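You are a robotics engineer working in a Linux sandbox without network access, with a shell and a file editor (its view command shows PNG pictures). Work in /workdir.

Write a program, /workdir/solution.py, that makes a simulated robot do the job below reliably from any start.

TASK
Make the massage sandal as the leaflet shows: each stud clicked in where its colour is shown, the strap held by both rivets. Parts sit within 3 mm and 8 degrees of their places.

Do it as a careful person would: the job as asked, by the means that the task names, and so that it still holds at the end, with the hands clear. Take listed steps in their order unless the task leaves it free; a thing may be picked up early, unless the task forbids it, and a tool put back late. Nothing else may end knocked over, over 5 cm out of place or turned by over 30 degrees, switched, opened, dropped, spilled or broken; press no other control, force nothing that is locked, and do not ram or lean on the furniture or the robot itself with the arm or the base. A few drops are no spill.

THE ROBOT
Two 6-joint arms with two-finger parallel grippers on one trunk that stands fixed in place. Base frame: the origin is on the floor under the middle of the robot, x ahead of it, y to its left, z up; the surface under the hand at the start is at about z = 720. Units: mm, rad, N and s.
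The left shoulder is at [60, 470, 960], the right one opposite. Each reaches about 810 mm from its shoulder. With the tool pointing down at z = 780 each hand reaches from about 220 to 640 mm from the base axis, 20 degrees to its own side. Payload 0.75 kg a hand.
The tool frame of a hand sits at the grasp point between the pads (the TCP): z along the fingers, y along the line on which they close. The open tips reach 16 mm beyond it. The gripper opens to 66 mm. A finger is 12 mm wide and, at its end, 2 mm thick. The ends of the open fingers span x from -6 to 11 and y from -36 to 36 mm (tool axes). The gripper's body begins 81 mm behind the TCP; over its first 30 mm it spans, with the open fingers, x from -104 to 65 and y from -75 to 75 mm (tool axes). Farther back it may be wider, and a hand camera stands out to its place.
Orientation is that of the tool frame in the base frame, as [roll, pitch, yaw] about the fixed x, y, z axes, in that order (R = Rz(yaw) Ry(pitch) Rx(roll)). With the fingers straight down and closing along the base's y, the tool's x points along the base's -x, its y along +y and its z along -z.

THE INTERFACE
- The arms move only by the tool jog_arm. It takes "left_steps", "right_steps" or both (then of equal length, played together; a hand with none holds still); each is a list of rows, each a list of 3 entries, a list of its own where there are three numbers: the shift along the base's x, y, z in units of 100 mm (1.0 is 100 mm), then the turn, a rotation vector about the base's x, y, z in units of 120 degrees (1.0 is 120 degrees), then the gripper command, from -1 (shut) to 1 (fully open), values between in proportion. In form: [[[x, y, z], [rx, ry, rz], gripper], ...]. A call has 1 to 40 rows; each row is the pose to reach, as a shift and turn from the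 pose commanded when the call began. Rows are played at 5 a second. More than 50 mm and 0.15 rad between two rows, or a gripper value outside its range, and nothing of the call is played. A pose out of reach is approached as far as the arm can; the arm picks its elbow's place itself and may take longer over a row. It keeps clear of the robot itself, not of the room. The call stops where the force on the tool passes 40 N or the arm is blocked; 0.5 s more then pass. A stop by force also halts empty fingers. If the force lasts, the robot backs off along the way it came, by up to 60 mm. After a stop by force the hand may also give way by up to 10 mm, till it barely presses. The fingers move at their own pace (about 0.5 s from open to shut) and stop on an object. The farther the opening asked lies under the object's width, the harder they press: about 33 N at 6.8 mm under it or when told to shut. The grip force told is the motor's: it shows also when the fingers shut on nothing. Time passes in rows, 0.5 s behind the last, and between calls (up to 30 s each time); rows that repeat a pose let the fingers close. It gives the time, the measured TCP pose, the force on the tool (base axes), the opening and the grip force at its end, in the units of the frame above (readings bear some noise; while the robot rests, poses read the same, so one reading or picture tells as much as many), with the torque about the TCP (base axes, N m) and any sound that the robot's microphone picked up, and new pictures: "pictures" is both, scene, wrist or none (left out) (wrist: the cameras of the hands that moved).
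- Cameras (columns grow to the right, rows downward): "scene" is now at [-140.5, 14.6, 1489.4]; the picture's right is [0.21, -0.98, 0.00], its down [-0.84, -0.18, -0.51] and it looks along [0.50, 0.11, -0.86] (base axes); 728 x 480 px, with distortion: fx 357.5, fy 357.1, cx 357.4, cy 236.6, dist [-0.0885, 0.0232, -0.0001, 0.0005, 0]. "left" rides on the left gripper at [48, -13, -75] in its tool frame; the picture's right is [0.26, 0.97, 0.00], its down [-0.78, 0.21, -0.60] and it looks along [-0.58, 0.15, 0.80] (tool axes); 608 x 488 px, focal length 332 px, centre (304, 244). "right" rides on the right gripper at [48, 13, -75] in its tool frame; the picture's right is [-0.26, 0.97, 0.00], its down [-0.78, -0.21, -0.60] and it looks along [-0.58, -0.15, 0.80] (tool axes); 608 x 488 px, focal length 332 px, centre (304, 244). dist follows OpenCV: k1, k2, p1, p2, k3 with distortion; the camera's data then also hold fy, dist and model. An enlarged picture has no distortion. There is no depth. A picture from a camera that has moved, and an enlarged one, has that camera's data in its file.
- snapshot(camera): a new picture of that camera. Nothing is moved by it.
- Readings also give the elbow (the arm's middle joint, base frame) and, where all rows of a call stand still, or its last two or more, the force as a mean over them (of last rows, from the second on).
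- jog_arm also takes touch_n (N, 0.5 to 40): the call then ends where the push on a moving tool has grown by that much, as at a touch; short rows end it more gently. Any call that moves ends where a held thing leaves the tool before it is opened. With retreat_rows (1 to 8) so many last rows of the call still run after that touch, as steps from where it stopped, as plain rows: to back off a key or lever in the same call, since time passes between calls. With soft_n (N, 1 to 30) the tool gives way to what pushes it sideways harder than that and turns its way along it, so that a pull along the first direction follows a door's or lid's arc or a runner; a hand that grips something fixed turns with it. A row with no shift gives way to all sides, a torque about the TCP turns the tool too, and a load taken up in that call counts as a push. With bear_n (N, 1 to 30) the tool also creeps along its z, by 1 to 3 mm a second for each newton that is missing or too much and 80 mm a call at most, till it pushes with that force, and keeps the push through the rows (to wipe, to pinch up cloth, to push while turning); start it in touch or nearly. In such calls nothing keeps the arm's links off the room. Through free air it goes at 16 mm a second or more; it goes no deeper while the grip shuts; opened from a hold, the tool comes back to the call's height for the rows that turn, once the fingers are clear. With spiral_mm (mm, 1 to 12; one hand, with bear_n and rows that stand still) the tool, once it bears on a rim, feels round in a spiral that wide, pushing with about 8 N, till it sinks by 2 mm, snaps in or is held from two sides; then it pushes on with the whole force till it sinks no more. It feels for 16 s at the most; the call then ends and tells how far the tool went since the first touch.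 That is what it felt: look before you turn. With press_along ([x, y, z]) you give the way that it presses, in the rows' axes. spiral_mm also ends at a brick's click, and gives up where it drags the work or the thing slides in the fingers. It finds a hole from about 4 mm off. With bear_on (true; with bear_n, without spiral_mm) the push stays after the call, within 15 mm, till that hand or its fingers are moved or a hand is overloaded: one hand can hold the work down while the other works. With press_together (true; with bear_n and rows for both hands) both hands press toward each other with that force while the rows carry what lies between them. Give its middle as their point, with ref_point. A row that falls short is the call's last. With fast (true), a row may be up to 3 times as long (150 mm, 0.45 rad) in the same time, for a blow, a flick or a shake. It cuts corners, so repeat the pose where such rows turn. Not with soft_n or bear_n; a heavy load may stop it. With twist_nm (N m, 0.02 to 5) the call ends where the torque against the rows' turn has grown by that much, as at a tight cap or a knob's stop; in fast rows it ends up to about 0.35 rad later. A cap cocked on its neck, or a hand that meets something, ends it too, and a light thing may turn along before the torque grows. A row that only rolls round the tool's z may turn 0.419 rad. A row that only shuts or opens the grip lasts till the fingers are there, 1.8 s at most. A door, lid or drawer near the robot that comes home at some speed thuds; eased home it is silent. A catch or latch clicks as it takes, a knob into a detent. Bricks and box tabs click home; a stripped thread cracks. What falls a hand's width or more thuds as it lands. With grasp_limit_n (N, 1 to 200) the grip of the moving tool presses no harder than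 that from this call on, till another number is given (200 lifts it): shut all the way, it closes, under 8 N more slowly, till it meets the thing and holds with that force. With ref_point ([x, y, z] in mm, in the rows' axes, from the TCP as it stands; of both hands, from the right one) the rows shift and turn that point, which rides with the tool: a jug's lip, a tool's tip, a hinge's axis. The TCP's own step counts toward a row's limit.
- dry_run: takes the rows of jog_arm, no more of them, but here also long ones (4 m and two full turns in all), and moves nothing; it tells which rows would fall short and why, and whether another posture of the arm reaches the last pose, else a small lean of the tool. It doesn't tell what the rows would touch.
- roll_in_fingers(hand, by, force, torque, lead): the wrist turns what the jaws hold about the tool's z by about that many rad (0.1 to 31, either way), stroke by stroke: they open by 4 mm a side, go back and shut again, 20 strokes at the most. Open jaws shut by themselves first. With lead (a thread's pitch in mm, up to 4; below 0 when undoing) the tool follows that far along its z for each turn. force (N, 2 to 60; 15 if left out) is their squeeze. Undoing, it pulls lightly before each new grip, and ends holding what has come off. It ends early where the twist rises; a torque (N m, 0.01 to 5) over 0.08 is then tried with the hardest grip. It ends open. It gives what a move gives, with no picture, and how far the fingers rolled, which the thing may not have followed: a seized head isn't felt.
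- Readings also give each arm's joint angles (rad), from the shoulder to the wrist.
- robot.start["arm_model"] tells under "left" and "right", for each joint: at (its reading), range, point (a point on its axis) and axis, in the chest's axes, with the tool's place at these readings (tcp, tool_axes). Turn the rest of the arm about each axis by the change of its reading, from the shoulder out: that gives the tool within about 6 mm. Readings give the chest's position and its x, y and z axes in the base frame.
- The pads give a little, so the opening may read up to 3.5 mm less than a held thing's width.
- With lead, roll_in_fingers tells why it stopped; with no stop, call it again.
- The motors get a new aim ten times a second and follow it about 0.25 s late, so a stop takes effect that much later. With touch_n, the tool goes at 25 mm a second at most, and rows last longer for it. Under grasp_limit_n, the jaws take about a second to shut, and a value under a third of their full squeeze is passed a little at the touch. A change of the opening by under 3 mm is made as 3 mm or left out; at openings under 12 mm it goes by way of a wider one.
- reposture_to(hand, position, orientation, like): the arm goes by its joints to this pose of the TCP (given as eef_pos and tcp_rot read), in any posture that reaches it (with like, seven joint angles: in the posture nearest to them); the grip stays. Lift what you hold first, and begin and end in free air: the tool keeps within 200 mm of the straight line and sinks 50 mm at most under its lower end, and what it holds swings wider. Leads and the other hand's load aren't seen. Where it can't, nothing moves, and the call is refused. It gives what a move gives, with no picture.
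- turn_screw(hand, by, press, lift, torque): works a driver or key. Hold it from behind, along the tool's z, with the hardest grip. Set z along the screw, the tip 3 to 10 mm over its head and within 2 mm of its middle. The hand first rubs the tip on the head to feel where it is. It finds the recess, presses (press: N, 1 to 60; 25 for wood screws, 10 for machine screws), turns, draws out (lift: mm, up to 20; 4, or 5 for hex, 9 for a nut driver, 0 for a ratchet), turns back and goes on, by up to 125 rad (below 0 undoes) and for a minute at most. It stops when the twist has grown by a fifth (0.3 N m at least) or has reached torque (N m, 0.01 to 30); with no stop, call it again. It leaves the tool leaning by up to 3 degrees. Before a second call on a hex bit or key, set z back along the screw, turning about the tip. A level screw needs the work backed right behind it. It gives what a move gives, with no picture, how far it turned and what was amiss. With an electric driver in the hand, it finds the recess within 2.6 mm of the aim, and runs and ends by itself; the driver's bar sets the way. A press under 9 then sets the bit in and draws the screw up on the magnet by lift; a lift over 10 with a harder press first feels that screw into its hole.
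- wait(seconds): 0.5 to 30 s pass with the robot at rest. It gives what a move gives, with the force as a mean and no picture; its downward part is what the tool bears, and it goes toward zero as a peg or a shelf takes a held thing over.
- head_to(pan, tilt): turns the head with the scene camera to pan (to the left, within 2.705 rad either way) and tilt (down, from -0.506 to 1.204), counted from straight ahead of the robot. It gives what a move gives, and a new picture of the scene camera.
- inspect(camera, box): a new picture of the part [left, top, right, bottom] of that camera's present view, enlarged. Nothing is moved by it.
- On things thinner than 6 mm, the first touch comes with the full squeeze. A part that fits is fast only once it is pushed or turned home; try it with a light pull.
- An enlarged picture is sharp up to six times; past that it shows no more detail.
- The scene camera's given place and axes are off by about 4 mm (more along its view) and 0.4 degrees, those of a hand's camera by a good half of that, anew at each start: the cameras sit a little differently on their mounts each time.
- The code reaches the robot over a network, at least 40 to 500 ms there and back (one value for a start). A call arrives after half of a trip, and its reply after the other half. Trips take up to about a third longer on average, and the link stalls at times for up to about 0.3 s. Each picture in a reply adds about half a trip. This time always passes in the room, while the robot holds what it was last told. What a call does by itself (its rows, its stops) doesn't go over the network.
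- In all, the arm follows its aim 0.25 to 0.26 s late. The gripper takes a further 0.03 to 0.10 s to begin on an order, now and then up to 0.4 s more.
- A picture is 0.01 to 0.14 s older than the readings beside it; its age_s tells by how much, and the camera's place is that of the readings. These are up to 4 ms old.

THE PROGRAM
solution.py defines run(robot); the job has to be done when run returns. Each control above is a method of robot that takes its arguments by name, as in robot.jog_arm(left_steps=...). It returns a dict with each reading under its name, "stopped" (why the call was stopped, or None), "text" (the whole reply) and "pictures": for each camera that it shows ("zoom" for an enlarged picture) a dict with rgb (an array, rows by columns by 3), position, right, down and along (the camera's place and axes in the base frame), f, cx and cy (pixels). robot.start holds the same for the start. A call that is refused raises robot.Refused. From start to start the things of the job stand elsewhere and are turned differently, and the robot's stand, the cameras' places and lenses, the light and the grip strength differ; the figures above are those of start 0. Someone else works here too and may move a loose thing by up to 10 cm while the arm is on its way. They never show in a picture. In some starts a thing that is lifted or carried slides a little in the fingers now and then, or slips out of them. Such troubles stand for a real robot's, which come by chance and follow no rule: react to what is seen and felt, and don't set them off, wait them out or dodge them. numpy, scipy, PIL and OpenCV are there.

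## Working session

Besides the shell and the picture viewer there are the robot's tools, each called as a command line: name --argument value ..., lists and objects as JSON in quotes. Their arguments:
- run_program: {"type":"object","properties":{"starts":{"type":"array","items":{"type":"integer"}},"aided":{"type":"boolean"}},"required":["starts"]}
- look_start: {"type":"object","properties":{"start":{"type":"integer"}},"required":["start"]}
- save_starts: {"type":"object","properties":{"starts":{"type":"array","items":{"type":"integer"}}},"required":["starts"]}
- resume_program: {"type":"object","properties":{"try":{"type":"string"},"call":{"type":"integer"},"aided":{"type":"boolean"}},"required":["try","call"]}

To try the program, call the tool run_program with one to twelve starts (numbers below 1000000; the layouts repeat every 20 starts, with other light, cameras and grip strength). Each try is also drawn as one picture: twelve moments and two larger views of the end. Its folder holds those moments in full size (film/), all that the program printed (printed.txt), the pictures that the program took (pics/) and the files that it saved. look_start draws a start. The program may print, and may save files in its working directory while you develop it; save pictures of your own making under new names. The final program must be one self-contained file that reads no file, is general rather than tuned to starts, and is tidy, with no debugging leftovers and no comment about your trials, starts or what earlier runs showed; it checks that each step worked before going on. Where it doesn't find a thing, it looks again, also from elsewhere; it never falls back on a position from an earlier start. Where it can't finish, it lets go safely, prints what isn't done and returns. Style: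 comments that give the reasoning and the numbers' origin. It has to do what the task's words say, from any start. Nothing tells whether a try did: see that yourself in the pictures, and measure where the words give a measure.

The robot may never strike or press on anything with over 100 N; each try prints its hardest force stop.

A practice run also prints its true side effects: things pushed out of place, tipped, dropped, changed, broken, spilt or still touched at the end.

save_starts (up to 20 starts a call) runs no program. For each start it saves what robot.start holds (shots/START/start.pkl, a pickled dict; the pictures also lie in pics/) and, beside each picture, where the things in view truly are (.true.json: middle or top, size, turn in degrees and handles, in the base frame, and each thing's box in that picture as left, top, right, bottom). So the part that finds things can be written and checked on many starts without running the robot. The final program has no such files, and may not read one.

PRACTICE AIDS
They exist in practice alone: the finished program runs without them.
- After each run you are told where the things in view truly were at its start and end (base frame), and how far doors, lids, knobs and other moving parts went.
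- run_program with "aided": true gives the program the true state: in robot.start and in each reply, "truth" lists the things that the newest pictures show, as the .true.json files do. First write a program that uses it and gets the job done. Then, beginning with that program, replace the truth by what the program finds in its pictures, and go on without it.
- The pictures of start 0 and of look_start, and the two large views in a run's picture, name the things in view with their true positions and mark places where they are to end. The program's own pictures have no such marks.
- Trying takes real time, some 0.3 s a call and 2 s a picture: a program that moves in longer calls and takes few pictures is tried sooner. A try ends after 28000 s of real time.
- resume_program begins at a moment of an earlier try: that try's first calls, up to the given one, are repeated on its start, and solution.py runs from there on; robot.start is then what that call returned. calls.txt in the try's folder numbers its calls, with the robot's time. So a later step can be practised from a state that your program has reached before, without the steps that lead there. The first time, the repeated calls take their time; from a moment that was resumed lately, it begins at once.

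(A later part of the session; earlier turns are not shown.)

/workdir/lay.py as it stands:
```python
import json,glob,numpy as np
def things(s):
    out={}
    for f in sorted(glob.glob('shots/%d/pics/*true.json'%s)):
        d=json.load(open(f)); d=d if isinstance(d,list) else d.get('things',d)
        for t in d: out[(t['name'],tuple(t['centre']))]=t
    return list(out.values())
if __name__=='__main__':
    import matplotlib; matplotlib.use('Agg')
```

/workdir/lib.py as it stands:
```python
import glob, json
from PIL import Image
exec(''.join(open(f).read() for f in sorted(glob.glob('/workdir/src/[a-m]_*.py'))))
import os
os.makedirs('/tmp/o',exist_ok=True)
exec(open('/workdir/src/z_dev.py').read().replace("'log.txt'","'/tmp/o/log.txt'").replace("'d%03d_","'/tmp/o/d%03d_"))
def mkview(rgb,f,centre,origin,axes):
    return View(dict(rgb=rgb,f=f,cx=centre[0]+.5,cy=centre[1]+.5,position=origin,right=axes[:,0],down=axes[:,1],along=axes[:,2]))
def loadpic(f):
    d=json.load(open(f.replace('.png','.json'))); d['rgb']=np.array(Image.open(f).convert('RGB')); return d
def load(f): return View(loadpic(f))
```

```bash
cd /workdir; (export OMP_NUM_THREADS=1; python3 t_plan.py 1 0 1 2 3 4 5 6 7 8 9 > /tmp/p1.txt 2>&1 &  python3 t_plan.py 1 10 11 12 13 14 15 16 17 18 19 > /tmp/p2.txt 2>&1 &) ; cat src/f_skills.py src/g_main.py
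```

```text
# ---------------------------------------------------------------- skills
class Hands:
    """What the arms can do with the kit. A skill that does not work raises Failed."""

    def __init__(self, robot):
        self.link = Link(robot)
        self.arms = [Arm(self.link, name) for name in ('left', 'right')]
        self.world = World(self.link)
        self.failures = 0       # since the last step that worked

    def planner(self, *without):
        for arm in self.arms:
            arm.forget_correction()
        return Planner(self.world, self.arms, without, self.failures)

    # -------------------------------------------------------- getting about
    def park(self, arm):
        """Beside its own shoulder a hand hides nothing from the scene camera or the other hand."""
        if not arm.parked:
            goal = arm.inverse(np.array([230.0, 640 * arm.side, 1000]), lean(0.8 * arm.side, 0))
            arm.follow([goal] if self.world.sole is None else self.planner().route(arm, goal))
            arm.parked = True

    def travel(self, arm, position, axes, planner):
        for other in self.arms:
            if other is not arm:
                self.park(other)
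        arm.forget_correction()
        arm.follow(planner.route(arm, arm.joints_for(position, axes)))
        log('    arrived', arm.name, arm.pose()[0] - position, np.degrees(turn_vector(arm.pose()[1] @ axes.T)))  #DEV
        if norm(arm.pose()[0] - position) > 10:
            arm.line(position, axes)

    def retreat(self):
        """After a failure: lets go of what is not to be carried, and rises."""
        for arm in self.arms:
            if not arm.parked:
                if not arm.kind and arm.opening == 0:
                    arm.let_go(4)
                if arm.pose()[0][2] < SOLE + 130:
                    arm.rise(45)

    # -------------------------------------------------------- looking with a hand
    def blob_of(self, arm, part):
        """The patch in the hand's camera that is nearest to where a part should be."""
        point, width = part.middle, 110
        for _ in range(2):
            view = arm.look_at(point, width)
            blobs = find_blobs(view, part.kind, view.scale(point), arm.fingers())
            if not blobs:
                dump('noblob', view)  #DEV
                width = 170
                continue
            blob = min(blobs, key=lambda b: norm(b.middle - view.project(point)))
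            if view.inside(blob.rim, 3).all():
                return blob
            point = view.origin + view.ray(blob.middle) * view.depth(point)
        raise Failed('a %s part is not where it was' % part.kind)

    def examine(self, part):
        """Looks at a part from above to learn what it is and how it rests."""
        world, planner = self.world, self.planner()
        cost, arm, position, axes = planner.viewpoint(part.middle, 100, [a for a in self.arms if not a.kind])
        if cost == np.inf:
            raise Failed('a %s part is out of reach' % part.kind)
        arm.opening = 40
        self.travel(arm, position, axes, planner)
        blob = self.blob_of(arm, part)
        part.kind = blob.kind(part.kind)
        flaw, centre, axis = blob.identify(part.kind, resting_axes(), blob.view.depth(part.middle), 20)
        dump('examine %s %.2f' % (part.kind, flaw), blob.view, part.shape.at(centre, axis))  #DEV
        if flaw > 2.5:
            raise Failed('what looked like a %s part is none' % part.kind)
        if abs(axis[2]) > 0.95 or abs(axis[2]) < 0.2:
            axis = unit(axis * ((0, 0, 1) if abs(axis[2]) > 0.5 else (1, 1, 0)))
        level = world.level_under(part.middle, blob.on_wood())
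        sunk = level > BOARD and axis[2] == -1
        part.rest(axis, level, part.shape.stem * sunk)
        log('examine', part.kind, flaw, part.centre, axis, level, 'seen-off', centre - part.centre, truth(self.link, part.kind, part.centre))  #DEV
        for k in world.open_holes(part.kind) if sunk else ():
            if norm((world.on_sole(HOLES[k]) - part.centre)[:2]) < 8 and (k in STUDS or world.strap_seated):
                world.parts.remove(part)
                world.filled.add(k)

    def sight_part(self, arm, part, first):
        """Corrects the arm's pose by a part, and the part's heading by what is seen."""
        shape, centre, axis = part.shape, part.centre, part.axis
        if first:
            blob = self.blob_of(arm, part)
            view, centre = blob.view, blob.align(shape, axis, blob.view.depth(part.middle), 12)
            centre, axis = blob.fit(shape, centre, axis, 4, 0.06)
        else:
            view = arm.look_at(part.middle, 55)
        (centre, axes), shown, good = trace([view], shape.pieces, (centre, axes_along(axis)), centre,
                                            np.r_[np.full(3, 4 if first else 1.5), 0.04, 0.04, 1e-3],
                                            arm.fingers(), (2.5, 1.5, 0.8, 0.4, 0.3))
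        dump('part', view, arm.fingers())  #DEV
        log('    part', centre - part.centre, axes[:, 2], shown, good)  #DEV
        if shown.sum() < 30 and not first:      # the fingers hide it
            return
        if good.sum() < max(0.25 * shown.sum(), 15):
            raise Failed('the %s part does not look as it should' % part.kind)
        arm.correct(centre - axes[:, 2] * 4, part.centre - part.axis * 4)
        if abs(part.axis[2]) < 0.95:
            part.axis = rz(azimuth_of(axes[:, 2]) - azimuth_of(part.axis)) @ part.axis

    def sight_held(self, arm, view=None):
        """Finds how a part sits in the fingers. They centre it, but it may slide and swing."""
        shape, (centre, axes) = SHAPES[arm.kind], arm.held()
        view = view or arm.look_at(centre + axes[:, 2] * 2, 50)
        tool = arm.pose()[1]
        near = arm.fingers([-arm.side])
        fits = []
        for swing in (0, 0.25, -0.25, 0.5, -0.5):
            angle = hold_angle(tool, axes[:, 2]) + swing
            middle = arm.place_of((arm.load[0] - arm.load[1][:, 2] * 5) * (1, 0, 1))
            start = tool @ ry(angle)
            fits.append(trace([view], shape.pieces, (middle + start[:, 2] * 5, start), middle,
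                              (1.5, 0.3, 1.5, 0.025, 0.12, 1e-3), near, (2.5, 1.5, 0.8, 0.4, 0.3)))
            pose, shown, good = max(fits, key=lambda f: f[2].sum())
            if good.sum() > 0.6 * shown.sum():
                break
        arm.set_held(pose)
        dump('held', view, near)  #DEV
        log('    held', arm.load[0], np.degrees(hold_angle(tool, pose[1][:, 2])), arm.load[1][1, 2], shown, good, len(fits))  #DEV
        if good.sum() < 0.25 * shown.sum():
            raise Failed('the %s part in the hand does not look as it should' % arm.kind)

    def sight_sole(self, arm, local, first, close=None):
        """Corrects the arm's pose by the holes and studs round a point of the sole."""
        world, point, view = self.world, self.world.on_sole(local), arm.look()
        marks, pieces = world.marks()
        hidden = arm.fingers() + [piece.at(*arm.held()) for piece in pieces_of(arm.kind)]
        pose, spread = world.sole, (1.5, 1.5, 1.5, 0.015, 0.015, 0.015)
        if first:
            spots = find_spots(view, 2 * int(7 * view.scale(point)) + 1, hidden)
            pose, seen = match_spots(view, spots, marks, pose, point, (8, 8, 8, 0.05, 0.05, 0.05))
            log('    spots', len(spots), seen)  #DEV
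            if len(seen) < 3:
                dump('nosole', view, dots=spots)  #DEV
                raise Failed('the sole is not where it was')
        pose, shown, good = trace([view] + [close] * bool(close), pieces, pose, pose[0] + pose[1] @ local, spread,
                                  hidden, (2, 1.2, 0.6, 0.4))
        dump('sole', view, hidden[:2])  #DEV
        log('    sole', pose[0] + pose[1] @ local - point, np.degrees(turn_vector(pose[1] @ world.sole[1].T)), shown.sum(), good.sum())  #DEV
        if good.sum() < max(0.3 * shown.sum(), 25):
            raise Failed('the sole does not look as it should')
        arm.correct(pose[0] + pose[1] @ local, point, world.sole[1] @ pose[1].T)

    # -------------------------------------------------------- studs and rivets
    def grip(self, part, grasp, planner):
        """Comes down over a part, looking as it goes, and shuts the fingers on it."""
        arm, axes, point, planned = grasp.arm, grasp.axes, grasp.point, part.axis
        arm.opening = grasp.opening
        height = planner.ground.hover(arm, part.centre - axes @ point, axes, arm.opening)
        self.travel(arm, part.centre - axes @ point + UP * height, axes, planner)
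        self.sight_part(arm, part, True)
        for height in (14, 0, 0, 0):
            aligned = rz(azimuth_of(part.axis) - azimuth_of(planned)) @ axes
            arm.bring(point, part.centre + UP * height, aligned, 3 if height else 0.8, pace=15)
            self.sight_part(arm, part, False)
            miss = aligned.T @ (part.centre - arm.place_of(point))
            log('    grip miss', miss)  #DEV
            if norm(miss * (1, 0.5, 0.8)) < 1.1:
                break
        if norm(miss * (1, 0.5, 0.8)) > 3:
            raise Failed('the fingers do not get round a %s part' % part.kind)
        arm.set_held((part.centre, axes_along(part.axis)))
        arm.set_opening(0)
        arm.width = arm.read('grip_width')
        state(arm, 'shut')  #DEV
        # The pads give, so the opening reads up to 3.5 mm less than the part is wide.
        if not -4 < arm.width - grasp.width < 1.5:
            raise Failed('the fingers missed a %s part' % part.kind)

    def pick(self, part, grasp):
        arm = grasp.arm
        try:
            self.grip(part, grasp, self.planner(part))
        finally:
            self.world.parts.remove(part)       # whatever came of it, it may have moved
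        arm.kind = part.kind
        arm.rise(45)
        if held_to_set_in(arm):
            self.sight_held(arm)

    def lay(self, arm, position, axes):
        """Lays the part in the hand down on the board."""
        self.travel(arm, position + UP * 45, axes, self.planner())
        arm.bring(np.zeros(3), position + UP * 8, axes, 3, pace=15)
        arm.bear(3, 2.4)
        state(arm, 'laid %.1f' % (arm.pose()[0] - position)[2])  #DEV
        arm.let_go(4)
        arm.rise(45)

    def set_in(self, arm, k, azimuth):
        """Puts the part in the hand into hole k and presses it home."""
        world, shape, planner = self.world, SHAPES[arm.kind], self.planner()
        mouth, clicks = world.on_sole(world.seat(k)), self.link.clicks

        def tip():
            return arm.load[0] + arm.load[1][:, 2] * shape.stem

        def upright():
            axes = lean(azimuth, hold_angle(np.eye(3), arm.load[1][:, 2]))
            return turn_onto(axes @ arm.load[1][:, 2], -UP) @ axes

        def sight(height):
            close = arm.look_at(mouth + UP * (height / 2 + 5), 50 + height)
            self.sight_held(arm, close)
            self.sight_sole(arm, world.seat(k), False, close)
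            dump('close', close)  #DEV
            log('    tip', arm.place_of(tip()) - mouth, arm.held()[1][:, 2])  #DEV
            return norm((arm.place_of(tip()) - mouth)[:2])

        def depth():
            return mouth[2] - arm.place_of(tip())[2]

        position = mouth - upright() @ arm.load[0]
        height = planner.ground.hover(arm, position, upright(), arm.width) + shape.stem
        self.travel(arm, position + UP * height, upright(), planner)
        self.sight_sole(arm, world.seat(k), True)
        # One camera tells depth worst, so after a miss it tries nearer and farther.
        for farther in (0, 0, 1.3, -1.3):
            arm.bring(tip(), mouth + UP * 13, upright(), 3, pace=15)
            sight(13)
            aim = mouth + unit((mouth - arm.place_of(arm.lens.origin)) * (1, 1, 0)) * farther
            for _ in range(3):
                arm.bring(tip(), aim + UP * 3, upright(), 0.6, pace=8)
                if sight(3) < 0.9 + abs(farther):
                    break
            arm.line(arm.pose()[0] + aim - UP * 4.5 - arm.place_of(tip()), pace=3)
            state(arm, 'stroke %.1f' % depth())  #DEV
            if depth() < 3:
                arm.bear(3, 1.2)
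                state(arm, 'bear %.1f' % depth())  #DEV
            if depth() > 3:
                break
            dump('missed', arm.look_at(mouth, 50))  #DEV
        else:
            raise Failed('the %s part does not go into its hole' % arm.kind)
        kind, arm.kind = arm.kind, None         # from here on it stays in the sole
        world.filled.add(k)
        if depth() < shape.stem - 2.5:
            arm.line(arm.pose()[0] - UP * (shape.stem - 1.5 - depth()), pace=3)
        arm.bear(3, 0.8)
        state(arm, 'seated %.1f' % depth())  #DEV
        # The head slides in the fingers at about 22 N, which reads as 26.
        if self.link.clicks > clicks or arm.press(26):
            world.clicked.add(k)
        log('SET', kind, k, k in world.clicked, depth(), truth(self.link, kind, mouth))  #DEV
        arm.let_go(3)
        arm.rise(45)

    def press_home(self, k):
        """Presses on the dome of a part that stands in hole k, with the fingers shut."""
        world, planner = self.world, self.planner(k)
        local = world.seat(k) + UP * (SHAPES[KINDS[k]].height + 1)
        top = world.on_sole(local)
        cost, arm, point, axes = planner.pressing(top)
        if cost == np.inf:
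            raise Failed('a %s part cannot be pressed home' % KINDS[k])
        arm.opening = 0
        height = planner.ground.hover(arm, top - axes @ point, axes, 0)
        self.travel(arm, top - axes @ point + UP * height, axes, planner)
        self.sight_sole(arm, local, True)
        for height in (14, 3):
            arm.bring(point, top + UP * height, axes, height / 4, pace=15)
            self.sight_sole(arm, local, False, arm.look_at(top, 60))
        arm.bring(point, top + UP * 2, axes, 0.8, pace=8)
        clicks = self.link.clicks
        arm.bear(3, 1.2)
        state(arm, 'dome %.1f' % (arm.place_of(point) - top)[2])  #DEV
        # Push fits take up to 25 N; a call stops by itself at 40 N.
        if self.link.clicks > clicks or arm.press(36):
            world.clicked.add(k)
        log('PRESSED', k, k in world.clicked, truth(self.link, KINDS[k], top))  #DEV
        arm.rise(45)
        if k not in world.clicked:
            raise Failed('a %s part did not click' % KINDS[k])

    def tow(self, k, grasp, pulls):
        """Draws the sole along by the stud in hole k, and looks after each pull how it has followed."""
        world, arm = self.world, grasp.arm
        self.grip(world.seated_part(k), grasp, self.planner(k))
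        heights, level = world.heights(['sole']), arm.pose()[0][2]
        for _ in range(8):
            pulls = [pull for pull in pulls if abs(pull) > 4]
            if not pulls:
                break
            pull = pulls[0] * min(1, 70 / abs(pulls[0]))
            arm.line(np.r_[arm.pose()[0][:2] + (pull.real, pull.imag), level - 1], pace=8)
            state(arm, 'pulled %s' % np.round(pulls))  #DEV
            world.find_sole()
            guess = [pull for pull in [pulls[0] - pull] + pulls[1:] if abs(pull) > 4]
            gain, pulls = plan_tow(world, self.arms, k, grasp, heights, (guess + [0] * 3)[:3])
            if gain < 0.5:
                break
        if arm.pose()[0][2] > level + 2:        # it has lifted this end of the sole
            arm.bear(2, 1.2)
        arm.let_go(4)
        arm.rise(45)

    # -------------------------------------------------------- the strap
    def sight_strap(self, arm, pose, first):
        """The strap's pose as the hand's camera sees it."""
        view = arm.look_at(pose[0] + pose[1] @ STRAP_MIDDLE, 190 if first else 140)
        spread = np.array((9, 9, 9, 0.08, 0.08, 0.1) if first else (3, 3, 3, 0.06, 0.04, 0.04))
        # The search settles in the wrong place now and then, so it begins from several poses.
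        pivot = pose[0] + pose[1] @ (np.mean(BAND), 0, 25)
        poses = [shifted(pose, pivot, spread * x) for x in np.r_[np.zeros((1, 6)), np.eye(6)[2:4], -np.eye(6)[2:4]] * 0.6]
        if first:       # the scene camera may have taken front for back
            poses += [shifted(p, pivot, np.array([0, 0, 0, 0, 0, np.pi])) for p in poses]
        seen, score = max((match_stitches(view, p, spread, arm.fingers()) for p in poses), key=lambda m: m[1])
        dump('strap %.0f' % score, view, arm.fingers())  #DEV
        log('    strap', score, seen[0] + seen[1] @ STRAP_MIDDLE - pose[0] - pose[1] @ STRAP_MIDDLE, np.degrees(turn_vector(pose[1].T @ seen[1])))  #DEV
        if score < 11:
            raise Failed('the strap is not where it was')
        return seen

    def pick_strap(self, arm, load):
        world, planner = self.world, self.planner('strap')
        arm.opening = FULL_OPENING
        position, axes = tool_for(world.strap, load)
        self.travel(arm, position + UP * 50, axes, planner)
        for height in (18, 0, None):
            seen = self.sight_strap(arm, world.strap, height == 18)
            middle = world.strap[0] + world.strap[1] @ STRAP_MIDDLE
            arm.correct(seen[0] + seen[1] @ STRAP_MIDDLE, middle)
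            flipped = seen[1][:, 0] @ world.strap[1][:, 0] < 0
            world.strap = middle - seen[1] @ STRAP_MIDDLE, seen[1]
            if flipped:
                raise Failed('the strap stands the other way round')
            position, axes = tool_for(world.strap, load)
            if height is not None:
                arm.bring(np.zeros(3), position + UP * height, axes, 4 if height else 2, pace=15)
        arm.set_held(world.strap)
        arm.set_opening(0)
        arm.width = arm.read('grip_width')
        state(arm, 'shut')  #DEV
        if not -5 < arm.width - np.ptp(BAND) < 3:
            raise Failed('the fingers missed the strap')
        arm.kind = 'strap'
        arm.rise(25)
        arm.set_held(self.sight_strap(arm, arm.held(), False))
        log('    load', arm.load[0] - load[0], np.degrees(turn_vector(load[1].T @ arm.load[1])))  #DEV

    def put_strap(self, arm, pose):
        """Stands the strap on the table."""
        position, axes = tool_for(pose, arm.load)
        self.travel(arm, position + UP * 40, axes, self.planner('strap'))
        arm.bring(np.zeros(3), position + UP * 6, axes, 3, pace=15)
        arm.bear(3, 2)
        state(arm, 'stood')  #DEV
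        arm.let_go(8)
        arm.rise(45)

    def seat_strap(self, arm):
        """Sets the strap's four pegs into their holes."""
        world, planner = self.world, self.planner('strap')
        middle = HOLES[PEGS].mean(0)

        def tips():
            position, axes = arm.held()
            return position + (HOLES[PEGS] - UP * PEG) @ axes.T - world.on_sole(HOLES[PEGS])

        def bring(height, tolerance):
            arm.bring(arm.load[0] + arm.load[1] @ middle, world.on_sole(middle) + UP * (PEG + height),
                      tool_for(world.sole, arm.load)[1], tolerance, pace=10)
            arm.set_held(self.sight_strap(arm, arm.held(), False))
            self.sight_sole(arm, middle, False)
            log('    tips', tips())  #DEV

        position, axes = tool_for(world.sole, arm.load)
        self.travel(arm, position + UP * 45, axes, planner)
        self.sight_sole(arm, middle, True)
        for _ in range(4):
            bring(14, 3)
            for _ in range(4):
                bring(4, 0.7)
                if norm(tips()[:, :2]).max() < 1.1:
                    break
            arm.line(arm.pose()[0] - UP * 5 - tips().mean(0), pace=3)
            state(arm, 'stroke %s' % np.round(tips()[:, 2], 1))  #DEV
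            arm.bear(4, 1.6)
            state(arm, 'bear %s' % np.round(tips()[:, 2], 1))  #DEV
            arm.set_held(self.sight_strap(arm, arm.held(), False))
            self.sight_sole(arm, middle, False)
            log('    tips', tips())  #DEV
            if tips()[:, 2].max() < -2.5:
                break
        else:
            raise Failed('the pegs of the strap do not go into their holes')
        arm.kind = None
        arm.press(18)
        arm.let_go(8)
        arm.rise(15)
        self.sight_sole(arm, middle, False)
        seen = self.sight_strap(arm, world.sole, False)
        off = seen[0] + HOLES[PEGS] @ seen[1].T - world.on_sole(HOLES[PEGS])
        log('STRAP', off, truth(self.link, 'strap', seen[0]), truth(self.link, 'sole', seen[0]))  #DEV
        world.strap_seated = norm(off).max() < 2.5
        arm.rise(35)
        if not world.strap_seated:
            raise Failed('the strap does not sit flat on the sole')


# ---------------------------------------------------------------- the job
class Job(Hands):
    """Does the leaflet's steps in their order, and looks at the kit anew before each move."""

    def __init__(self, robot):
        super().__init__(robot)
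        self.tows = 0

    def begin(self):
        for arm in self.arms:
            self.park(arm)
            for _ in range(3):
                if arm.calibrate():
                    break
                # Its fingers may show better against another ground.
                arm.line(arm.pose()[0] + (40, -60 * arm.side, 0))
        self.world.aim_head()

    def look(self):
        for arm in self.arms:
            self.park(arm)
        self.world.survey()

    def step(self):
        """Does the next thing to do. Returns whether all is done."""
        world = self.world
        self.look()
        for arm in self.arms:
            if arm.kind:
                self.use_strap(arm) if arm.kind == 'strap' else self.use(arm)
                return False
        for k in world.filled - world.clicked:
            self.press_home(k)
            return False
        if world.clicked and self.tows < 5 and self.improve_sole():
            return False
        if not set(STUDS) <= world.clicked:
            self.fetch(('red', 'yellow', 'blue'))
        elif not world.strap_seated:
            self.fetch_strap()
        elif not set(RIVETS) <= world.clicked:
            self.fetch(('brass',))
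        else:
            return True
        return False

    def strap_in_the_way(self):
        world = self.world
        return not world.strap_seated and abs((world.strap[0] - world.board[0]) @ world.board[1][:, 1]) < BOARD_HALF[1]

    def fetch_strap(self):
        """Picks the strap: for the sole once the studs are in, and else to set it aside."""
        planner, strap, cost = self.planner('strap'), self.world.strap, np.inf
        if set(STUDS) <= self.world.clicked:
            cost, arm, load = planner.strap_grasp(strap, False)
        if cost == np.inf:
            cost, arm, load = planner.strap_grasp(strap, True)
        if cost == np.inf:
            raise Failed('the strap is out of reach')
        log('PICK STRAP', arm.name, cost, load[1][2])  #DEV
        self.pick_strap(arm, load)
        self.use_strap(arm)

    def use_strap(self, arm):
        planner = self.planner('strap')
        if set(STUDS) <= self.world.clicked and planner.strap_cost(arm, self.world.sole, arm.load) < np.inf:
            return self.seat_strap(arm)
        cost, pose = planner.strap_aside(arm, arm.load)
        if cost == np.inf:
            raise Failed('there is no place for the strap')
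        log('ASIDE', cost, pose[0])  #DEV
        self.put_strap(arm, pose)

    def best_tow(self, *without):
        """The gain of the best way to tow the sole, and its hole, grasp and pulls."""
        world, plans = self.world, []
        heights = world.heights(('sole', *without))
        for k in world.clicked & set(STUDS):
            grasps = list(self.planner(k, *without).grasps(world.seated_part(k), TILTS[3:8]))
            for arm in self.arms:
                grasp = cheapest(g for g in grasps if g.arm is arm)
                if grasp.cost < np.inf:
                    gain, pulls = plan_tow(world, self.arms, k, grasp, heights)
                    plans.append((gain - 0.3 * grasp.cost, k, grasp, pulls))
        log('tow?', without, [(round(float(p[0]), 1), p[2].arm.name, p[1]) for p in plans])  #DEV
        return max(plans, key=lambda p: p[0], default=(0,))

    def improve_sole(self):
        """Tows the sole to where both arms reach it well, if that gains enough."""
        world = self.world
        place, yaw = complex(*world.sole[0][:2]), azimuth_of(world.sole[1][:, 0])
        log('sole cost', sole_cost(world, self.arms, np.array([place]), np.array([yaw])))  #DEV
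        if world.strap_seated or sole_cost(world, self.arms, np.array([place]), np.array([yaw])) < 2:
            return False
        gain, *plan = self.best_tow()
        if self.strap_in_the_way() and not set(STUDS) <= world.clicked and self.best_tow('strap')[0] > gain + 1.5:
            self.fetch_strap()
        elif gain > 1.5:
            self.tows += 1
            self.tow(*plan)
        else:
            return False
        return True

    def fetch(self, kinds):
        """Picks the part that is best taken next, and uses it."""
        world = self.world
        unknown = [part for part in world.parts if part.axis is None and part.failures < 2]
        for part in sorted(unknown, key=lambda part: part.middle[1]):
            try:
                self.examine(part)
            except Failed as failure:
                log('FAILED', failure)  #DEV
                part.failures += 1
        if world.filled - world.clicked:
            return
        options = []
        for part in world.parts:
            if part.kind in kinds and part.axis is not None and world.open_holes(part.kind):
                planner = self.planner(part)
                grasp = planner.direct(part)
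                if grasp.cost > 8 and (world.clicked or self.failures):
                    relay = planner.relay(part)
                    grasp = cheapest([grasp, relay._replace(cost=relay.cost + 3)])
                # A hand that leans far needs room, so such parts go in while the sole is empty.
                options.append((grasp.cost - 5 * (bool(world.clicked) and part.axis[2] > -0.9), part, grasp))
        log('options', [(o[1].kind[:2], round(float(o[0]), 1)) for o in options])  #DEV
        cost, part, grasp = cheapest(options, (np.inf, None, None))
        if cost == np.inf and self.strap_in_the_way():
            return self.fetch_strap()
        if cost == np.inf:
            raise Failed('no part that is still needed can be taken')
        log('PICK', grasp.arm.name, part.kind, part.centre, part.axis, 'tool', grasp.axes[:, 2], 'angle', np.degrees(hold_angle(grasp.axes, part.axis)), 'width', grasp.width, grasp.opening)  #DEV
        self.pick(part, grasp)
        self.use(grasp.arm)

    def use(self, arm):
        """Sets the part in the hand in, or else lays it down so that it can be taken better."""
        planner, point, axis = self.planner(), arm.load[0], arm.load[1][:, 2]
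        if held_to_set_in(arm):
            cost, k, azimuth = planner.setting(arm, arm.kind, hold_angle(np.eye(3), axis))
            log('USE', arm.kind, np.degrees(hold_angle(np.eye(3), axis)), cost, k, azimuth)  #DEV
            if cost < np.inf:
                return self.set_in(arm, k, azimuth)
        cost, position, axes = planner.laying(arm, arm.kind, point, axis, arm.width + 10, arm.pose()[0])
        if cost == np.inf:
            raise Failed('there is no place for the %s part' % arm.kind)
        log('LAY', cost, position + axes @ point, axes @ axis, axes[:, 2])  #DEV
        self.lay(arm, position, axes)


def run(robot):
    job = restored(robot) if RESUME else Job(robot)
    if not RESUME: job.begin()
    for _ in range(STEPS):
        try:
            checkpoint(job)  #DEV
            if job.step():
                break
            job.failures = 0
        except Failed as failure:
            log('FAILED', failure)  #DEV
            job.failures += 1
            if job.failures > 3:
                break
            job.retreat()
        except Exception:  #DEV
            log(traceback.format_exc()); break  #DEV
    log('clicked', job.world.clicked)  #DEV
```

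```bash
cd /workdir; cat src/z_dev.py; cat src/d_world.py
```

```text
# ---- development only
import pickle, time, json, traceback
LOG = open('log.txt', 'w')
def fmt(x):
    if isinstance(x, np.ndarray): return np.round(x.astype(float), 1 if np.abs(x).max(initial=0) > 3 else 2).tolist()
    if isinstance(x, (float, np.floating)): return round(float(x), 2)
    return x
def log(*a): print(*[fmt(x) for x in a], file=LOG, flush=True)
COUNT = [0]
def dump(tag, view, hulls=(), dots=()):
    COUNT[0] += 1
    im = np.ascontiguousarray(view.rgb[..., ::-1].astype(np.uint8))
    for p in hulls:
        if view.depth(p).min() > 5: cv2.polylines(im, [np.int32(Hull(view, p).corners * 16)], True, (255, 255, 255), 1, cv2.LINE_AA, 4)
    for d in dots: cv2.circle(im, tuple(np.int32(np.array(d[:2]) * 16).tolist()), int(16 * (d[2] if len(d) > 2 else 1.5)), (255, 0, 255), 1, cv2.LINE_AA, 4)
    for es, gs in getattr(view, 'traced', {}).values():
        for e, g in zip(es, gs): cv2.circle(im, tuple(np.int32(e * 16).tolist()), 16, (0, 255, 0) if g else (0, 0, 255), -1, cv2.LINE_AA, 4)
    cv2.putText(im, '%d %s' % (COUNT[0], tag), (4, 16), 0, .55, (0, 255, 255), 1, cv2.LINE_AA)
    cv2.imwrite('d%03d_%s.jpg' % (COUNT[0], tag.split()[0]), im); log('    d%d' % COUNT[0], tag)
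def state(arm, tag):
    r = arm.link.last; P, R = arm.pose()
    txt = [l for l in r.get('text', '').split('\n') if l and not l.startswith(('left', 'right', 'chest', 'head', 't:', 'the right tool went', 'the left tool went', 'stops so far'))]
    log('  [%s]' % tag, r['t'], P, 'F', arm.read('force'), 'w', arm.read('grip_width'), (r.get('stopped') or '')[:90], ' | '.join(txt)[:120])
def truth(link, name, near):
    T = [t for t in link.last.get('truth', []) if name in t['name']]
    if T:
        t = min(T, key=lambda t: norm(np.array(t['centre']) - near)); return t['centre'], t['yaw'], t['tilt']
def freeze(x):
    if isinstance(x, (Link, Arm)) and freeze.depth > 0: return ('REF', getattr(x, 'name', 'link'))
    if isinstance(x, View): return ('OBJ', 'View', {k: v for k, v in x.__dict__.items() if k in ('f', 'centre', 'size', 'origin', 'axes')})
    if type(x).__module__ == Part.__module__ and hasattr(x, '__dict__'):
        freeze.depth += 1; d = {k: freeze(v) for k, v in x.__dict__.items()}; freeze.depth -= 1
        return ('OBJ', type(x).__name__, d)
    return [freeze(v) for v in x] if isinstance(x, list) else x
freeze.depth = 0
def thaw(x, refs):
    if isinstance(x, tuple) and len(x) and isinstance(x[0], str) and x[0] == 'REF': return refs[x[1]]
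    if isinstance(x, tuple) and len(x) and isinstance(x[0], str) and x[0] == 'OBJ':
        o = object.__new__(globals()[x[1]]); o.__dict__.update({k: thaw(v, refs) for k, v in x[2].items()}); return o
    return [thaw(v, refs) for v in x] if isinstance(x, list) else x
CALLS = [0]
def checkpoint(job):
    last = {k: v for k, v in job.link.last.items() if k not in ('pictures', 'truth')}
    pickle.dump((CALLS[0], last, job.link.clicks, freeze(job), [freeze(a) for a in job.arms]), open('ck%d.pkl' % CALLS[0], 'wb'))
    log('--- step at call', CALLS[0], 't', job.link.last['t'], 'cpu', time.process_time())
RESUME = None
def restored(robot):
    import base64
    CALLS[0], last, clicks, j, arms = pickle.loads(base64.b64decode(RESUME))
    robot.start = {**last, **robot.start}
    job = Job(robot); job.link.clicks = clicks
    refs = {'link': job.link, **{a.name: a for a in job.arms}}
    for a, f in zip(job.arms, arms): a.__dict__.update(thaw(f, refs).__dict__)
    old = thaw(j, refs).__dict__; job.world.__dict__.update(old.pop('world').__dict__); job.__dict__.update(old)
    parts, job.world.parts = job.world.parts, []
    for p in parts:
        q = Part(p.kind, p.middle, p.ray, p.level); q.__dict__.update(p.__dict__); job.world.parts.append(q)
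    return job


# ---------------------------------------------------------------- what is where
class Chart:
    """A grid over the table, seen from above; rows run along x."""

    corner, cell, shape = np.array([120.0, -900.0]), 2.0, (380, 900)
    points = np.stack(np.meshgrid(corner[0] + cell * np.arange(shape[0]),
                                  corner[1] + cell * np.arange(shape[1]), indexing='ij'), -1)

    @classmethod
    def index(cls, points):
        cells = np.clip(np.rint((points[..., :2] - cls.corner) / cls.cell), 0, np.array(cls.shape) - 1).astype(int)
        return cells[..., 0], cells[..., 1]

    @classmethod
    def fill(cls, image, polygon, value):
        corners = (polygon[:, 1::-1] - cls.corner[::-1]) / cls.cell
        return cv2.fillPoly(image, [np.int32(corners * 16)], float(value), shift=4)

    @classmethod
    def of(cls, view, image, z):
        """An image of the view's size, laid out on the grid as if all in it were at height z."""
        pixels = view.project(np.dstack([cls.points, np.full(cls.shape, z)]))
        return view.sample(pixels, image) * view.inside(pixels)

    @classmethod
    def best_fit(cls, image, polygons, yaws, allowed):
        """Where a pattern of (polygon, weight) agrees best with the image: score, place and yaw."""
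        best = (-np.inf,)
        reach = int(max(norm(polygon[:, :2]).max() for polygon, _ in polygons) / cls.cell) + 1
        padded = np.pad(image, reach).astype(np.float32)
        for yaw in yaws:
            pattern = np.zeros((2 * reach + 1,) * 2, np.float32)
            for polygon, weight in polygons:
                cv2.fillPoly(pattern, [np.int32(((polygon @ rz(yaw).T)[:, 1::-1] / cls.cell + reach) * 16)],
                             float(weight), shift=4)
            score = np.where(allowed, cv2.matchTemplate(padded, pattern, cv2.TM_CCORR), -np.inf)
            cell = np.unravel_index(score.argmax(), cls.shape)
            best = max(best, (score[cell] / pattern.clip(0).sum(), cls.points[cell], yaw), key=lambda b: b[0])
        return best


def plan_of(points):
    """The convex outline of points as seen from above."""
    return points[cv2.convexHull(points[:, :2].astype(np.float32), returnPoints=False)[:, 0]]


def rectangle(xs, ys):
    return plan_of(box(xs, ys, (0,)))


def within(polygon, point):
    """How far a point lies inside a polygon, seen from above (outside: below 0)."""
    return cv2.pointPolygonTest(polygon[:, :2].astype(np.float32), (float(point[0]), float(point[1])), True)


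class Part:
    """A stud or rivet. The scene camera tells on which ray it is, a hand camera how it rests."""

    def __init__(self, kind, middle, ray, level):
        self.kind, self.middle, self.ray, self.level = kind, middle, ray, level
        self.centre = self.axis = None
        self.failures = 0

    @property
    def shape(self):
        return SHAPES[self.kind]

    def rest(self, axis, level, sunk=0.0):
        """Moves the head's middle along the ray to the height that this way of resting gives."""
        inward = axis * self.shape.height * 0.45
        z = level + self.shape.rest_height(axis) - sunk - inward[2]
        self.middle = self.middle + self.ray * (z - self.middle[2]) / self.ray[2]
        self.centre, self.axis, self.level = self.middle + inward, axis, level
        return self

    def solids(self):
        if self.axis is None:       # it may stand or lie, with its stem any way
            return [self.middle + CIRCLE * (self.shape.radius + 6) + UP * 12]
        return self.shape.at(self.centre, self.axis)


# Three enlarged pictures show the board and the table round it: their middles and the y that each is for.
TILES = [(np.array([30, y, BOARD]), low, high) for y, low, high in ((-300, -640, -150), (0, -150, 150), (300, 150, 640))]


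class World:
    """The kit as the scene camera sees it."""

    def __init__(self, link):
        self.link = link
        self.board = self.sole = self.strap = None      # poses: place and axes
        self.parts = []                                 # the loose ones
        self.filled, self.clicked = set(), set()        # numbers of holes
        self.strap_seated = False
        self.wide = None

    # -------------------------------------------------------- the model
    def on_board(self, points):
        return self.board[0] + points @ self.board[1].T

    def on_sole(self, points):
        return self.sole[0] + points @ self.sole[1].T

    @staticmethod
    def seat(k):
        """Where the head's underside rests at hole k, in the sole frame."""
        return HOLES[k] + UP * (FOOT if k in RIVETS else 0)

    def seated_part(self, k):
        return Part(KINDS[k], self.on_sole(self.seat(k) + UP * 5), -UP, SOLE).rest(
            -UP, self.on_sole(self.seat(k))[2], SHAPES[KINDS[k]].stem)

    def open_holes(self, kind=None):
        return [k for k in (*STUDS, *RIVETS) if k not in self.filled and kind in (None, KINDS[k])]

    def marks(self):
        """What a picture of the sole shows: rows for match_spots and pieces for trace."""
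        rows, pieces = [], []
        for k, kind in enumerate(KINDS):
            if k in self.filled:
                shape = SHAPES[kind]
                rows.append((*self.seat(k) + UP * shape.height * 0.46, shape.radius * 1.03,
                             COLOURS.index(kind.replace('brass', 'yellow'))))
                lift = 0 if k in self.clicked else 1
                pieces.append(Piece(shape.at(self.seat(k) + UP * lift, -UP)[0], kind))
            elif k in STUDS or not self.strap_seated:
                rows.append((*HOLES[k], HOLE_RADII[k], 0))
                pieces.append(Piece(HOLES[k] + CIRCLE * HOLE_RADII[k], 'dark', solid=False))
        return np.array(rows), pieces + STRAP * self.strap_seated

    def level_under(self, point, on_wood):
        if on_wood:
            return SOLE if within(self.on_sole(SOLE_EDGE), point) > -12 else RACK
        return BOARD if np.all(np.abs((point - self.board[0]) @ self.board[1])[:2] < BOARD_HALF + 2) else TABLE

    def heights(self, without=()):
        """A chart of the tops of all things but those named or given."""
        chart = np.full(Chart.shape, TABLE, np.float32)
        for xs, ys, height in CLUTTER:
            Chart.fill(chart, self.on_board(rectangle(xs, ys)), TABLE + height)
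        for part in self.parts:     # where a part lies, there is no clutter
            Chart.fill(chart, part.middle + CIRCLE * 30, TABLE)
        Chart.fill(chart, self.on_board(rectangle(*np.outer(BOARD_HALF, (-1, 1)))), BOARD)
        solids = [self.on_board(rack) for rack in RACKS]
        solids += [points for part in self.parts if part not in without for points in part.solids()]
        if 'sole' not in without:
            Chart.fill(chart, self.on_sole(SOLE_EDGE), SOLE)
            solids += [self.seated_part(k).solids()[0] for k in self.filled if k not in without]
        if self.strap is not None and 'strap' not in without:
            solids += [piece.at(*self.strap) for piece in STRAP]
        for points in sorted(solids, key=lambda points: points[:, 2].max()):
            top = Chart.fill(np.zeros_like(chart), plan_of(points), points[:, 2].max())
            np.maximum(chart, top, out=chart)
        return chart

    # -------------------------------------------------------- looking
    def aim_head(self, pan=0.0):
        """At this tilt the board, 0.95 m off, is in the middle of the picture."""
        self.wide = View(self.link.call('head_to', pan=pan, tilt=0.8)['pictures']['scene'])

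    def zoom(self, point, width):
        return View(self.link.call('inspect', camera='scene', box=self.wide.zoom_box(point, width))['pictures']['zoom'])

    def survey(self):
        """Finds everything anew. The arms must be out of the way."""
        view = self.zoom(np.array([450.0, 0, BOARD]) if self.board is None else self.board[0] + UP * BOARD, 1300)
        self.find_board(view)
        tiles = [self.zoom(self.on_board(middle), 600) for middle, _, _ in TILES]
        self.fit_board(tiles[::2])
        self.find_sole(view)
        if self.strap_seated:
            self.strap = self.sole
        else:
            self.find_strap(view)
        self.find_parts(tiles)

    def find_board(self, view):
        """By its two wooden racks and its wooden margin, with grey round them."""
        half = np.outer(BOARD_HALF, (-1, 1))
        pattern = [(rectangle(*half) - (15, 0, 0), 0.7), (rectangle(*half * 0.97) - (15, 0, 0), 0)]
        for rack in RACKS:
            middle = rack.mean(0)
            pattern += [(middle + (plan_of(rack) - middle) * 1.45, -0.8), (plan_of(rack) - (7, 0, 0), 0),
                        (plan_of(rack), 1)]
        score, place, yaw = Chart.best_fit(Chart.of(view, view.mask('wood'), RACK), pattern,
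                                           np.radians(np.arange(-8, 8.1, 1)), Chart.points[..., 0] < 600)
        if score < 0.3:
            raise Failed('the board is not in sight')
        self.board = np.r_[place, 0], rz(yaw)

    def fit_board(self, views):
        """More exactly by the free holes of the racks."""
        seen = [view.on_level(spot[:2], RACK) for view in views for spot in find_holes(view, 15) if spot[2] < 6]
        seen = np.reshape(seen, (-1, 1, 3))
        spots, holes = np.nonzero(norm(seen - self.on_board(RACK_HOLES)) < 9)

        def residuals(x):
            position, axes = shifted(self.board, self.board[0], x)
            return (position + RACK_HOLES[holes] @ axes.T - seen[spots, 0])[:, :2].ravel() / 0.5

        self.board = shifted(self.board, self.board[0], solve(residuals, np.zeros(6), np.array([3, 3, 1e-3, 1e-6, 1e-6, 0.01]))[0])
        log('board', len(spots), self.board[0], np.degrees(azimuth_of(self.board[1][:, 0])))  #DEV

    def find_sole(self, view=None):
        """By its outline, and then exactly by its holes and studs."""
        view = view or self.zoom(self.sole[0], 600)
        wood = view.mask('wood').astype(np.uint8)
        for rack in RACKS:
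            Hull(view, self.on_board(rack)).paint(wood, value=0)
        pattern = [(SOLE_EDGE * (1.15, 1.4, 0), -0.7), (SOLE_EDGE * (1.04, 1.12, 0), 0), (SOLE_EDGE, 1)]
        chart, near = Chart.of(view, wood, SOLE - 10), norm(Chart.points - self.board[0][:2]) < 260
        score, place, yaw = Chart.best_fit(chart, pattern, np.radians(np.arange(0, 180, 6)), near)
        if score < 0.25:
            raise Failed('the sole is not in sight')
        middle = np.r_[place, SOLE]
        if view.scale(middle) < 1:
            view = self.zoom(middle, 400)
        spots = find_spots(view, 2 * int(6 * view.scale(middle)) + 1)
        spots = spots[norm(view.on_level(spots[:, :2], SOLE) - middle) < 150]
        # The outline does not tell heel from toe for sure; the holes do.
        pose, seen = max((match_spots(view, spots, self.marks()[0], (middle, rz(yaw + half_turn)), middle,
                                      (12, 12, 1, 0.02, 0.03, 0.1)) for half_turn in (0, np.pi)),
                         key=lambda match: len(match[1]))
        log('sole', score, len(seen), len(spots), pose[0], np.degrees(turn_vector(pose[1])), truth(self.link, 'sole', middle))  #DEV
        if len(seen) < 5:
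            dump('nosole', view, dots=spots)  #DEV
            raise Failed('the holes of the sole are not in sight')
        self.sole = view.on_level(view.project(pose[0]), SOLE), rz(azimuth_of(pose[1][:, 0]))

    def find_strap(self, view):
        """As the darkest place of its size, and then by its silhouette."""
        allowed = Chart.fill(np.zeros(Chart.shape, np.float32), self.on_board(rectangle((-165, 200), (-620, 620))), 1)
        for xs, ys, _ in CLUTTER:
            Chart.fill(allowed, self.on_board(rectangle(xs, ys)), 0)
        grey = np.median(view.sample(view.project(self.on_board(box(range(-120, 121, 20), range(-300, 301, 20), (BOARD,))))[None]).max(2))
        dark = Chart.of(view, darkness(view, grey), BOARD + 25)
        dark = cv2.GaussianBlur(dark * allowed, (0, 0), 20 / Chart.cell)
        middle = np.r_[Chart.points[np.unravel_index(dark.argmax(), Chart.shape)], BOARD + 25]
        view = self.zoom(middle, 320)
        level = self.level_under(middle, within(self.on_sole(SOLE_EDGE), middle) > 20)
        middle = view.on_level(view.project(middle), level + PEG + STRAP_MIDDLE[2])
        position, axes = search_strap(view, darkness(view, grey), middle)
        # Its size tells its distance less well than the height of what it stands on does.
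        seen = position + axes @ STRAP_MIDDLE
        self.strap = position + view.on_level(view.project(seen), middle[2]) - seen, axes
        log('   dark', dark.max(), grey)  #DEV
        log('strap', self.strap[0] + self.strap[1] @ [24.5, 0, 24], np.degrees(turn_vector(self.strap[1])), truth(self.link, 'strap', middle))  #DEV
        dump('strap', view, [p.at(*self.strap) for p in STRAP[-4:]])  #DEV

    def find_parts(self, tiles):
        """Finds the loose studs and rivets, and those that stand in the sole."""
        found = []
        for view, (middle, low, high) in zip(tiles, TILES):
            scale = view.scale(self.on_board(middle))
            for colour in ('red', 'yellow', 'blue'):
                for blob in find_blobs(view, colour, scale):
                    local = (view.on_level(blob.middle, BOARD + 10) - self.board[0]) @ self.board[1]
                    if low <= local[1] < high and -190 < local[0] < 300:
                        found.append((blob, blob.kind(colour), local))
            dump('tile', view, dots=[(*b.middle, 14) for b, _, _ in found if b.view is view])  #DEV
        filled, loose = set(self.clicked), []
        for blob, kind, local in found:
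            view, shape = blob.view, SHAPES[kind]
            holes = {k for k in self.filled if TINTS[KINDS[k]] == TINTS[kind] and norm(
                view.on_level(blob.middle, SOLE + self.seat(k)[2] + 6)[:2] - self.on_sole(HOLES[k])[:2]) < 8}
            if holes:
                filled |= holes
                continue
            low = view.on_level(blob.middle, BOARD + 9)
            rack_top = view.on_level(blob.middle, RACK + 6)
            if within(self.on_sole(SOLE_EDGE), low) > -3:
                level = SOLE
            elif (norm(self.on_board(RACK_HOLES)[:, :2] - rack_top[:2]).min() < 9
                  or max(within(plan_of(self.on_board(rack)), low) for rack in RACKS) > 0):
                level = RACK
            else:
                level = self.level_under(low, False)
            middle = view.on_level(blob.middle, level + 9)
            # Clutter has these colours too, but seldom a stud's outline, and it lies off the board.
            likeness = max(blob.overlap(shape, blob.align(shape, axis, view.depth(middle), 40), axis)
                           for axis in resting_axes()[:26:2])
            doubt = 1 - likeness + np.maximum(np.abs(local[:2]) - BOARD_HALF, 0).max() / 600
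            # What is known of a part holds as long as it has not moved.
            same = [part for part in self.parts if TINTS[part.kind] == TINTS[kind]
                    and norm(view.project(part.middle) - blob.middle) < 2 * blob.scale]
            loose.append((doubt, same[0] if same else Part(kind, middle, view.ray(blob.middle), level)))
        loose = [part for doubt, part in sorted(loose, key=lambda p: p[0]) if doubt < 0.62]
        self.filled, self.parts = filled, []
        for kinds in (('red',), ('blue',), ('yellow', 'brass')):
            self.parts += [part for part in loose if part.kind in kinds][:sum(len(self.open_holes(k)) for k in kinds)]
        log('parts', [(p.kind[:2], *p.middle.astype(int).tolist()) for p in self.parts], 'filled', self.filled)  #DEV


def darkness(view, grey):
    """From 0 to 1: how much darker than the board's grey each place is. The strap is half as bright."""
    return np.clip((0.85 - cv2.GaussianBlur(view.rgb.max(2), (0, 0), 0.8) / grey) / 0.3, 0, 1)


def search_strap(view, dark, middle):
    """The pose of the upright strap, whose middle is within 45 mm of this place."""
    scale = view.scale(middle)
    shrink = min(1.0, 1.2 / scale)
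    reach, size = int(45 * scale * shrink), int(95 * scale * shrink)
    corner = np.rint(view.project(middle) * shrink).astype(int) - reach - size
    dark = cv2.resize(dark, None, fx=shrink, fy=shrink, interpolation=cv2.INTER_AREA)
    dark = cv2.warpAffine(dark, np.c_[np.eye(2), -corner], (2 * (reach + size) + 1,) * 2)
    fits = []
    for yaw in np.radians(np.arange(0, 360, 10)):
        position = middle - rz(yaw) @ STRAP_MIDDLE
        shape = np.zeros(view.size[::-1], np.uint8)
        for piece in STRAP:
            Hull(view, piece.at(position, rz(yaw))).paint(shape)
        shape = cv2.warpAffine(shape.astype(np.float32), np.c_[np.eye(2) * shrink, -corner - reach], (2 * size + 1,) * 2)
        score = cv2.matchTemplate(dark, shape - cv2.GaussianBlur(shape, (0, 0), 5 * scale * shrink) * 0.85, cv2.TM_CCORR)
        shift = (np.array(np.unravel_index(score.argmax(), score.shape))[::-1] - reach) / shrink
        fits.append((score.max(), position + view.on_level(view.project(middle) + shift, middle[2]) - middle, yaw))
    fits.sort(key=lambda fit: -fit[0])
    # Front and back look much alike, so the best fit of either is refined.
    rivals = fits[:1] + [fit for fit in fits if abs(wrap(fit[2] - fits[0][2])) > 2][:1]
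    traces = [trace([view], STRAP, (position, rz(yaw)), position + rz(yaw) @ STRAP_MIDDLE,
                    (5, 5, 1, 0.05, 0.05, 0.1), reaches=(5, 3, 2, 1)) for _, position, yaw in rivals]
    log('   strap fits', [(round(f[0]), round(np.degrees(f[2]))) for f in rivals], [t[2].sum() / t[1].sum() for t in traces])  #DEV
    pose, shown, good = max(traces, key=lambda t: t[2].sum() / max(t[1].sum(), 1))
    if good.sum() < 0.25 * shown.sum():
        raise Failed('the strap is not in sight')
    return pose
```

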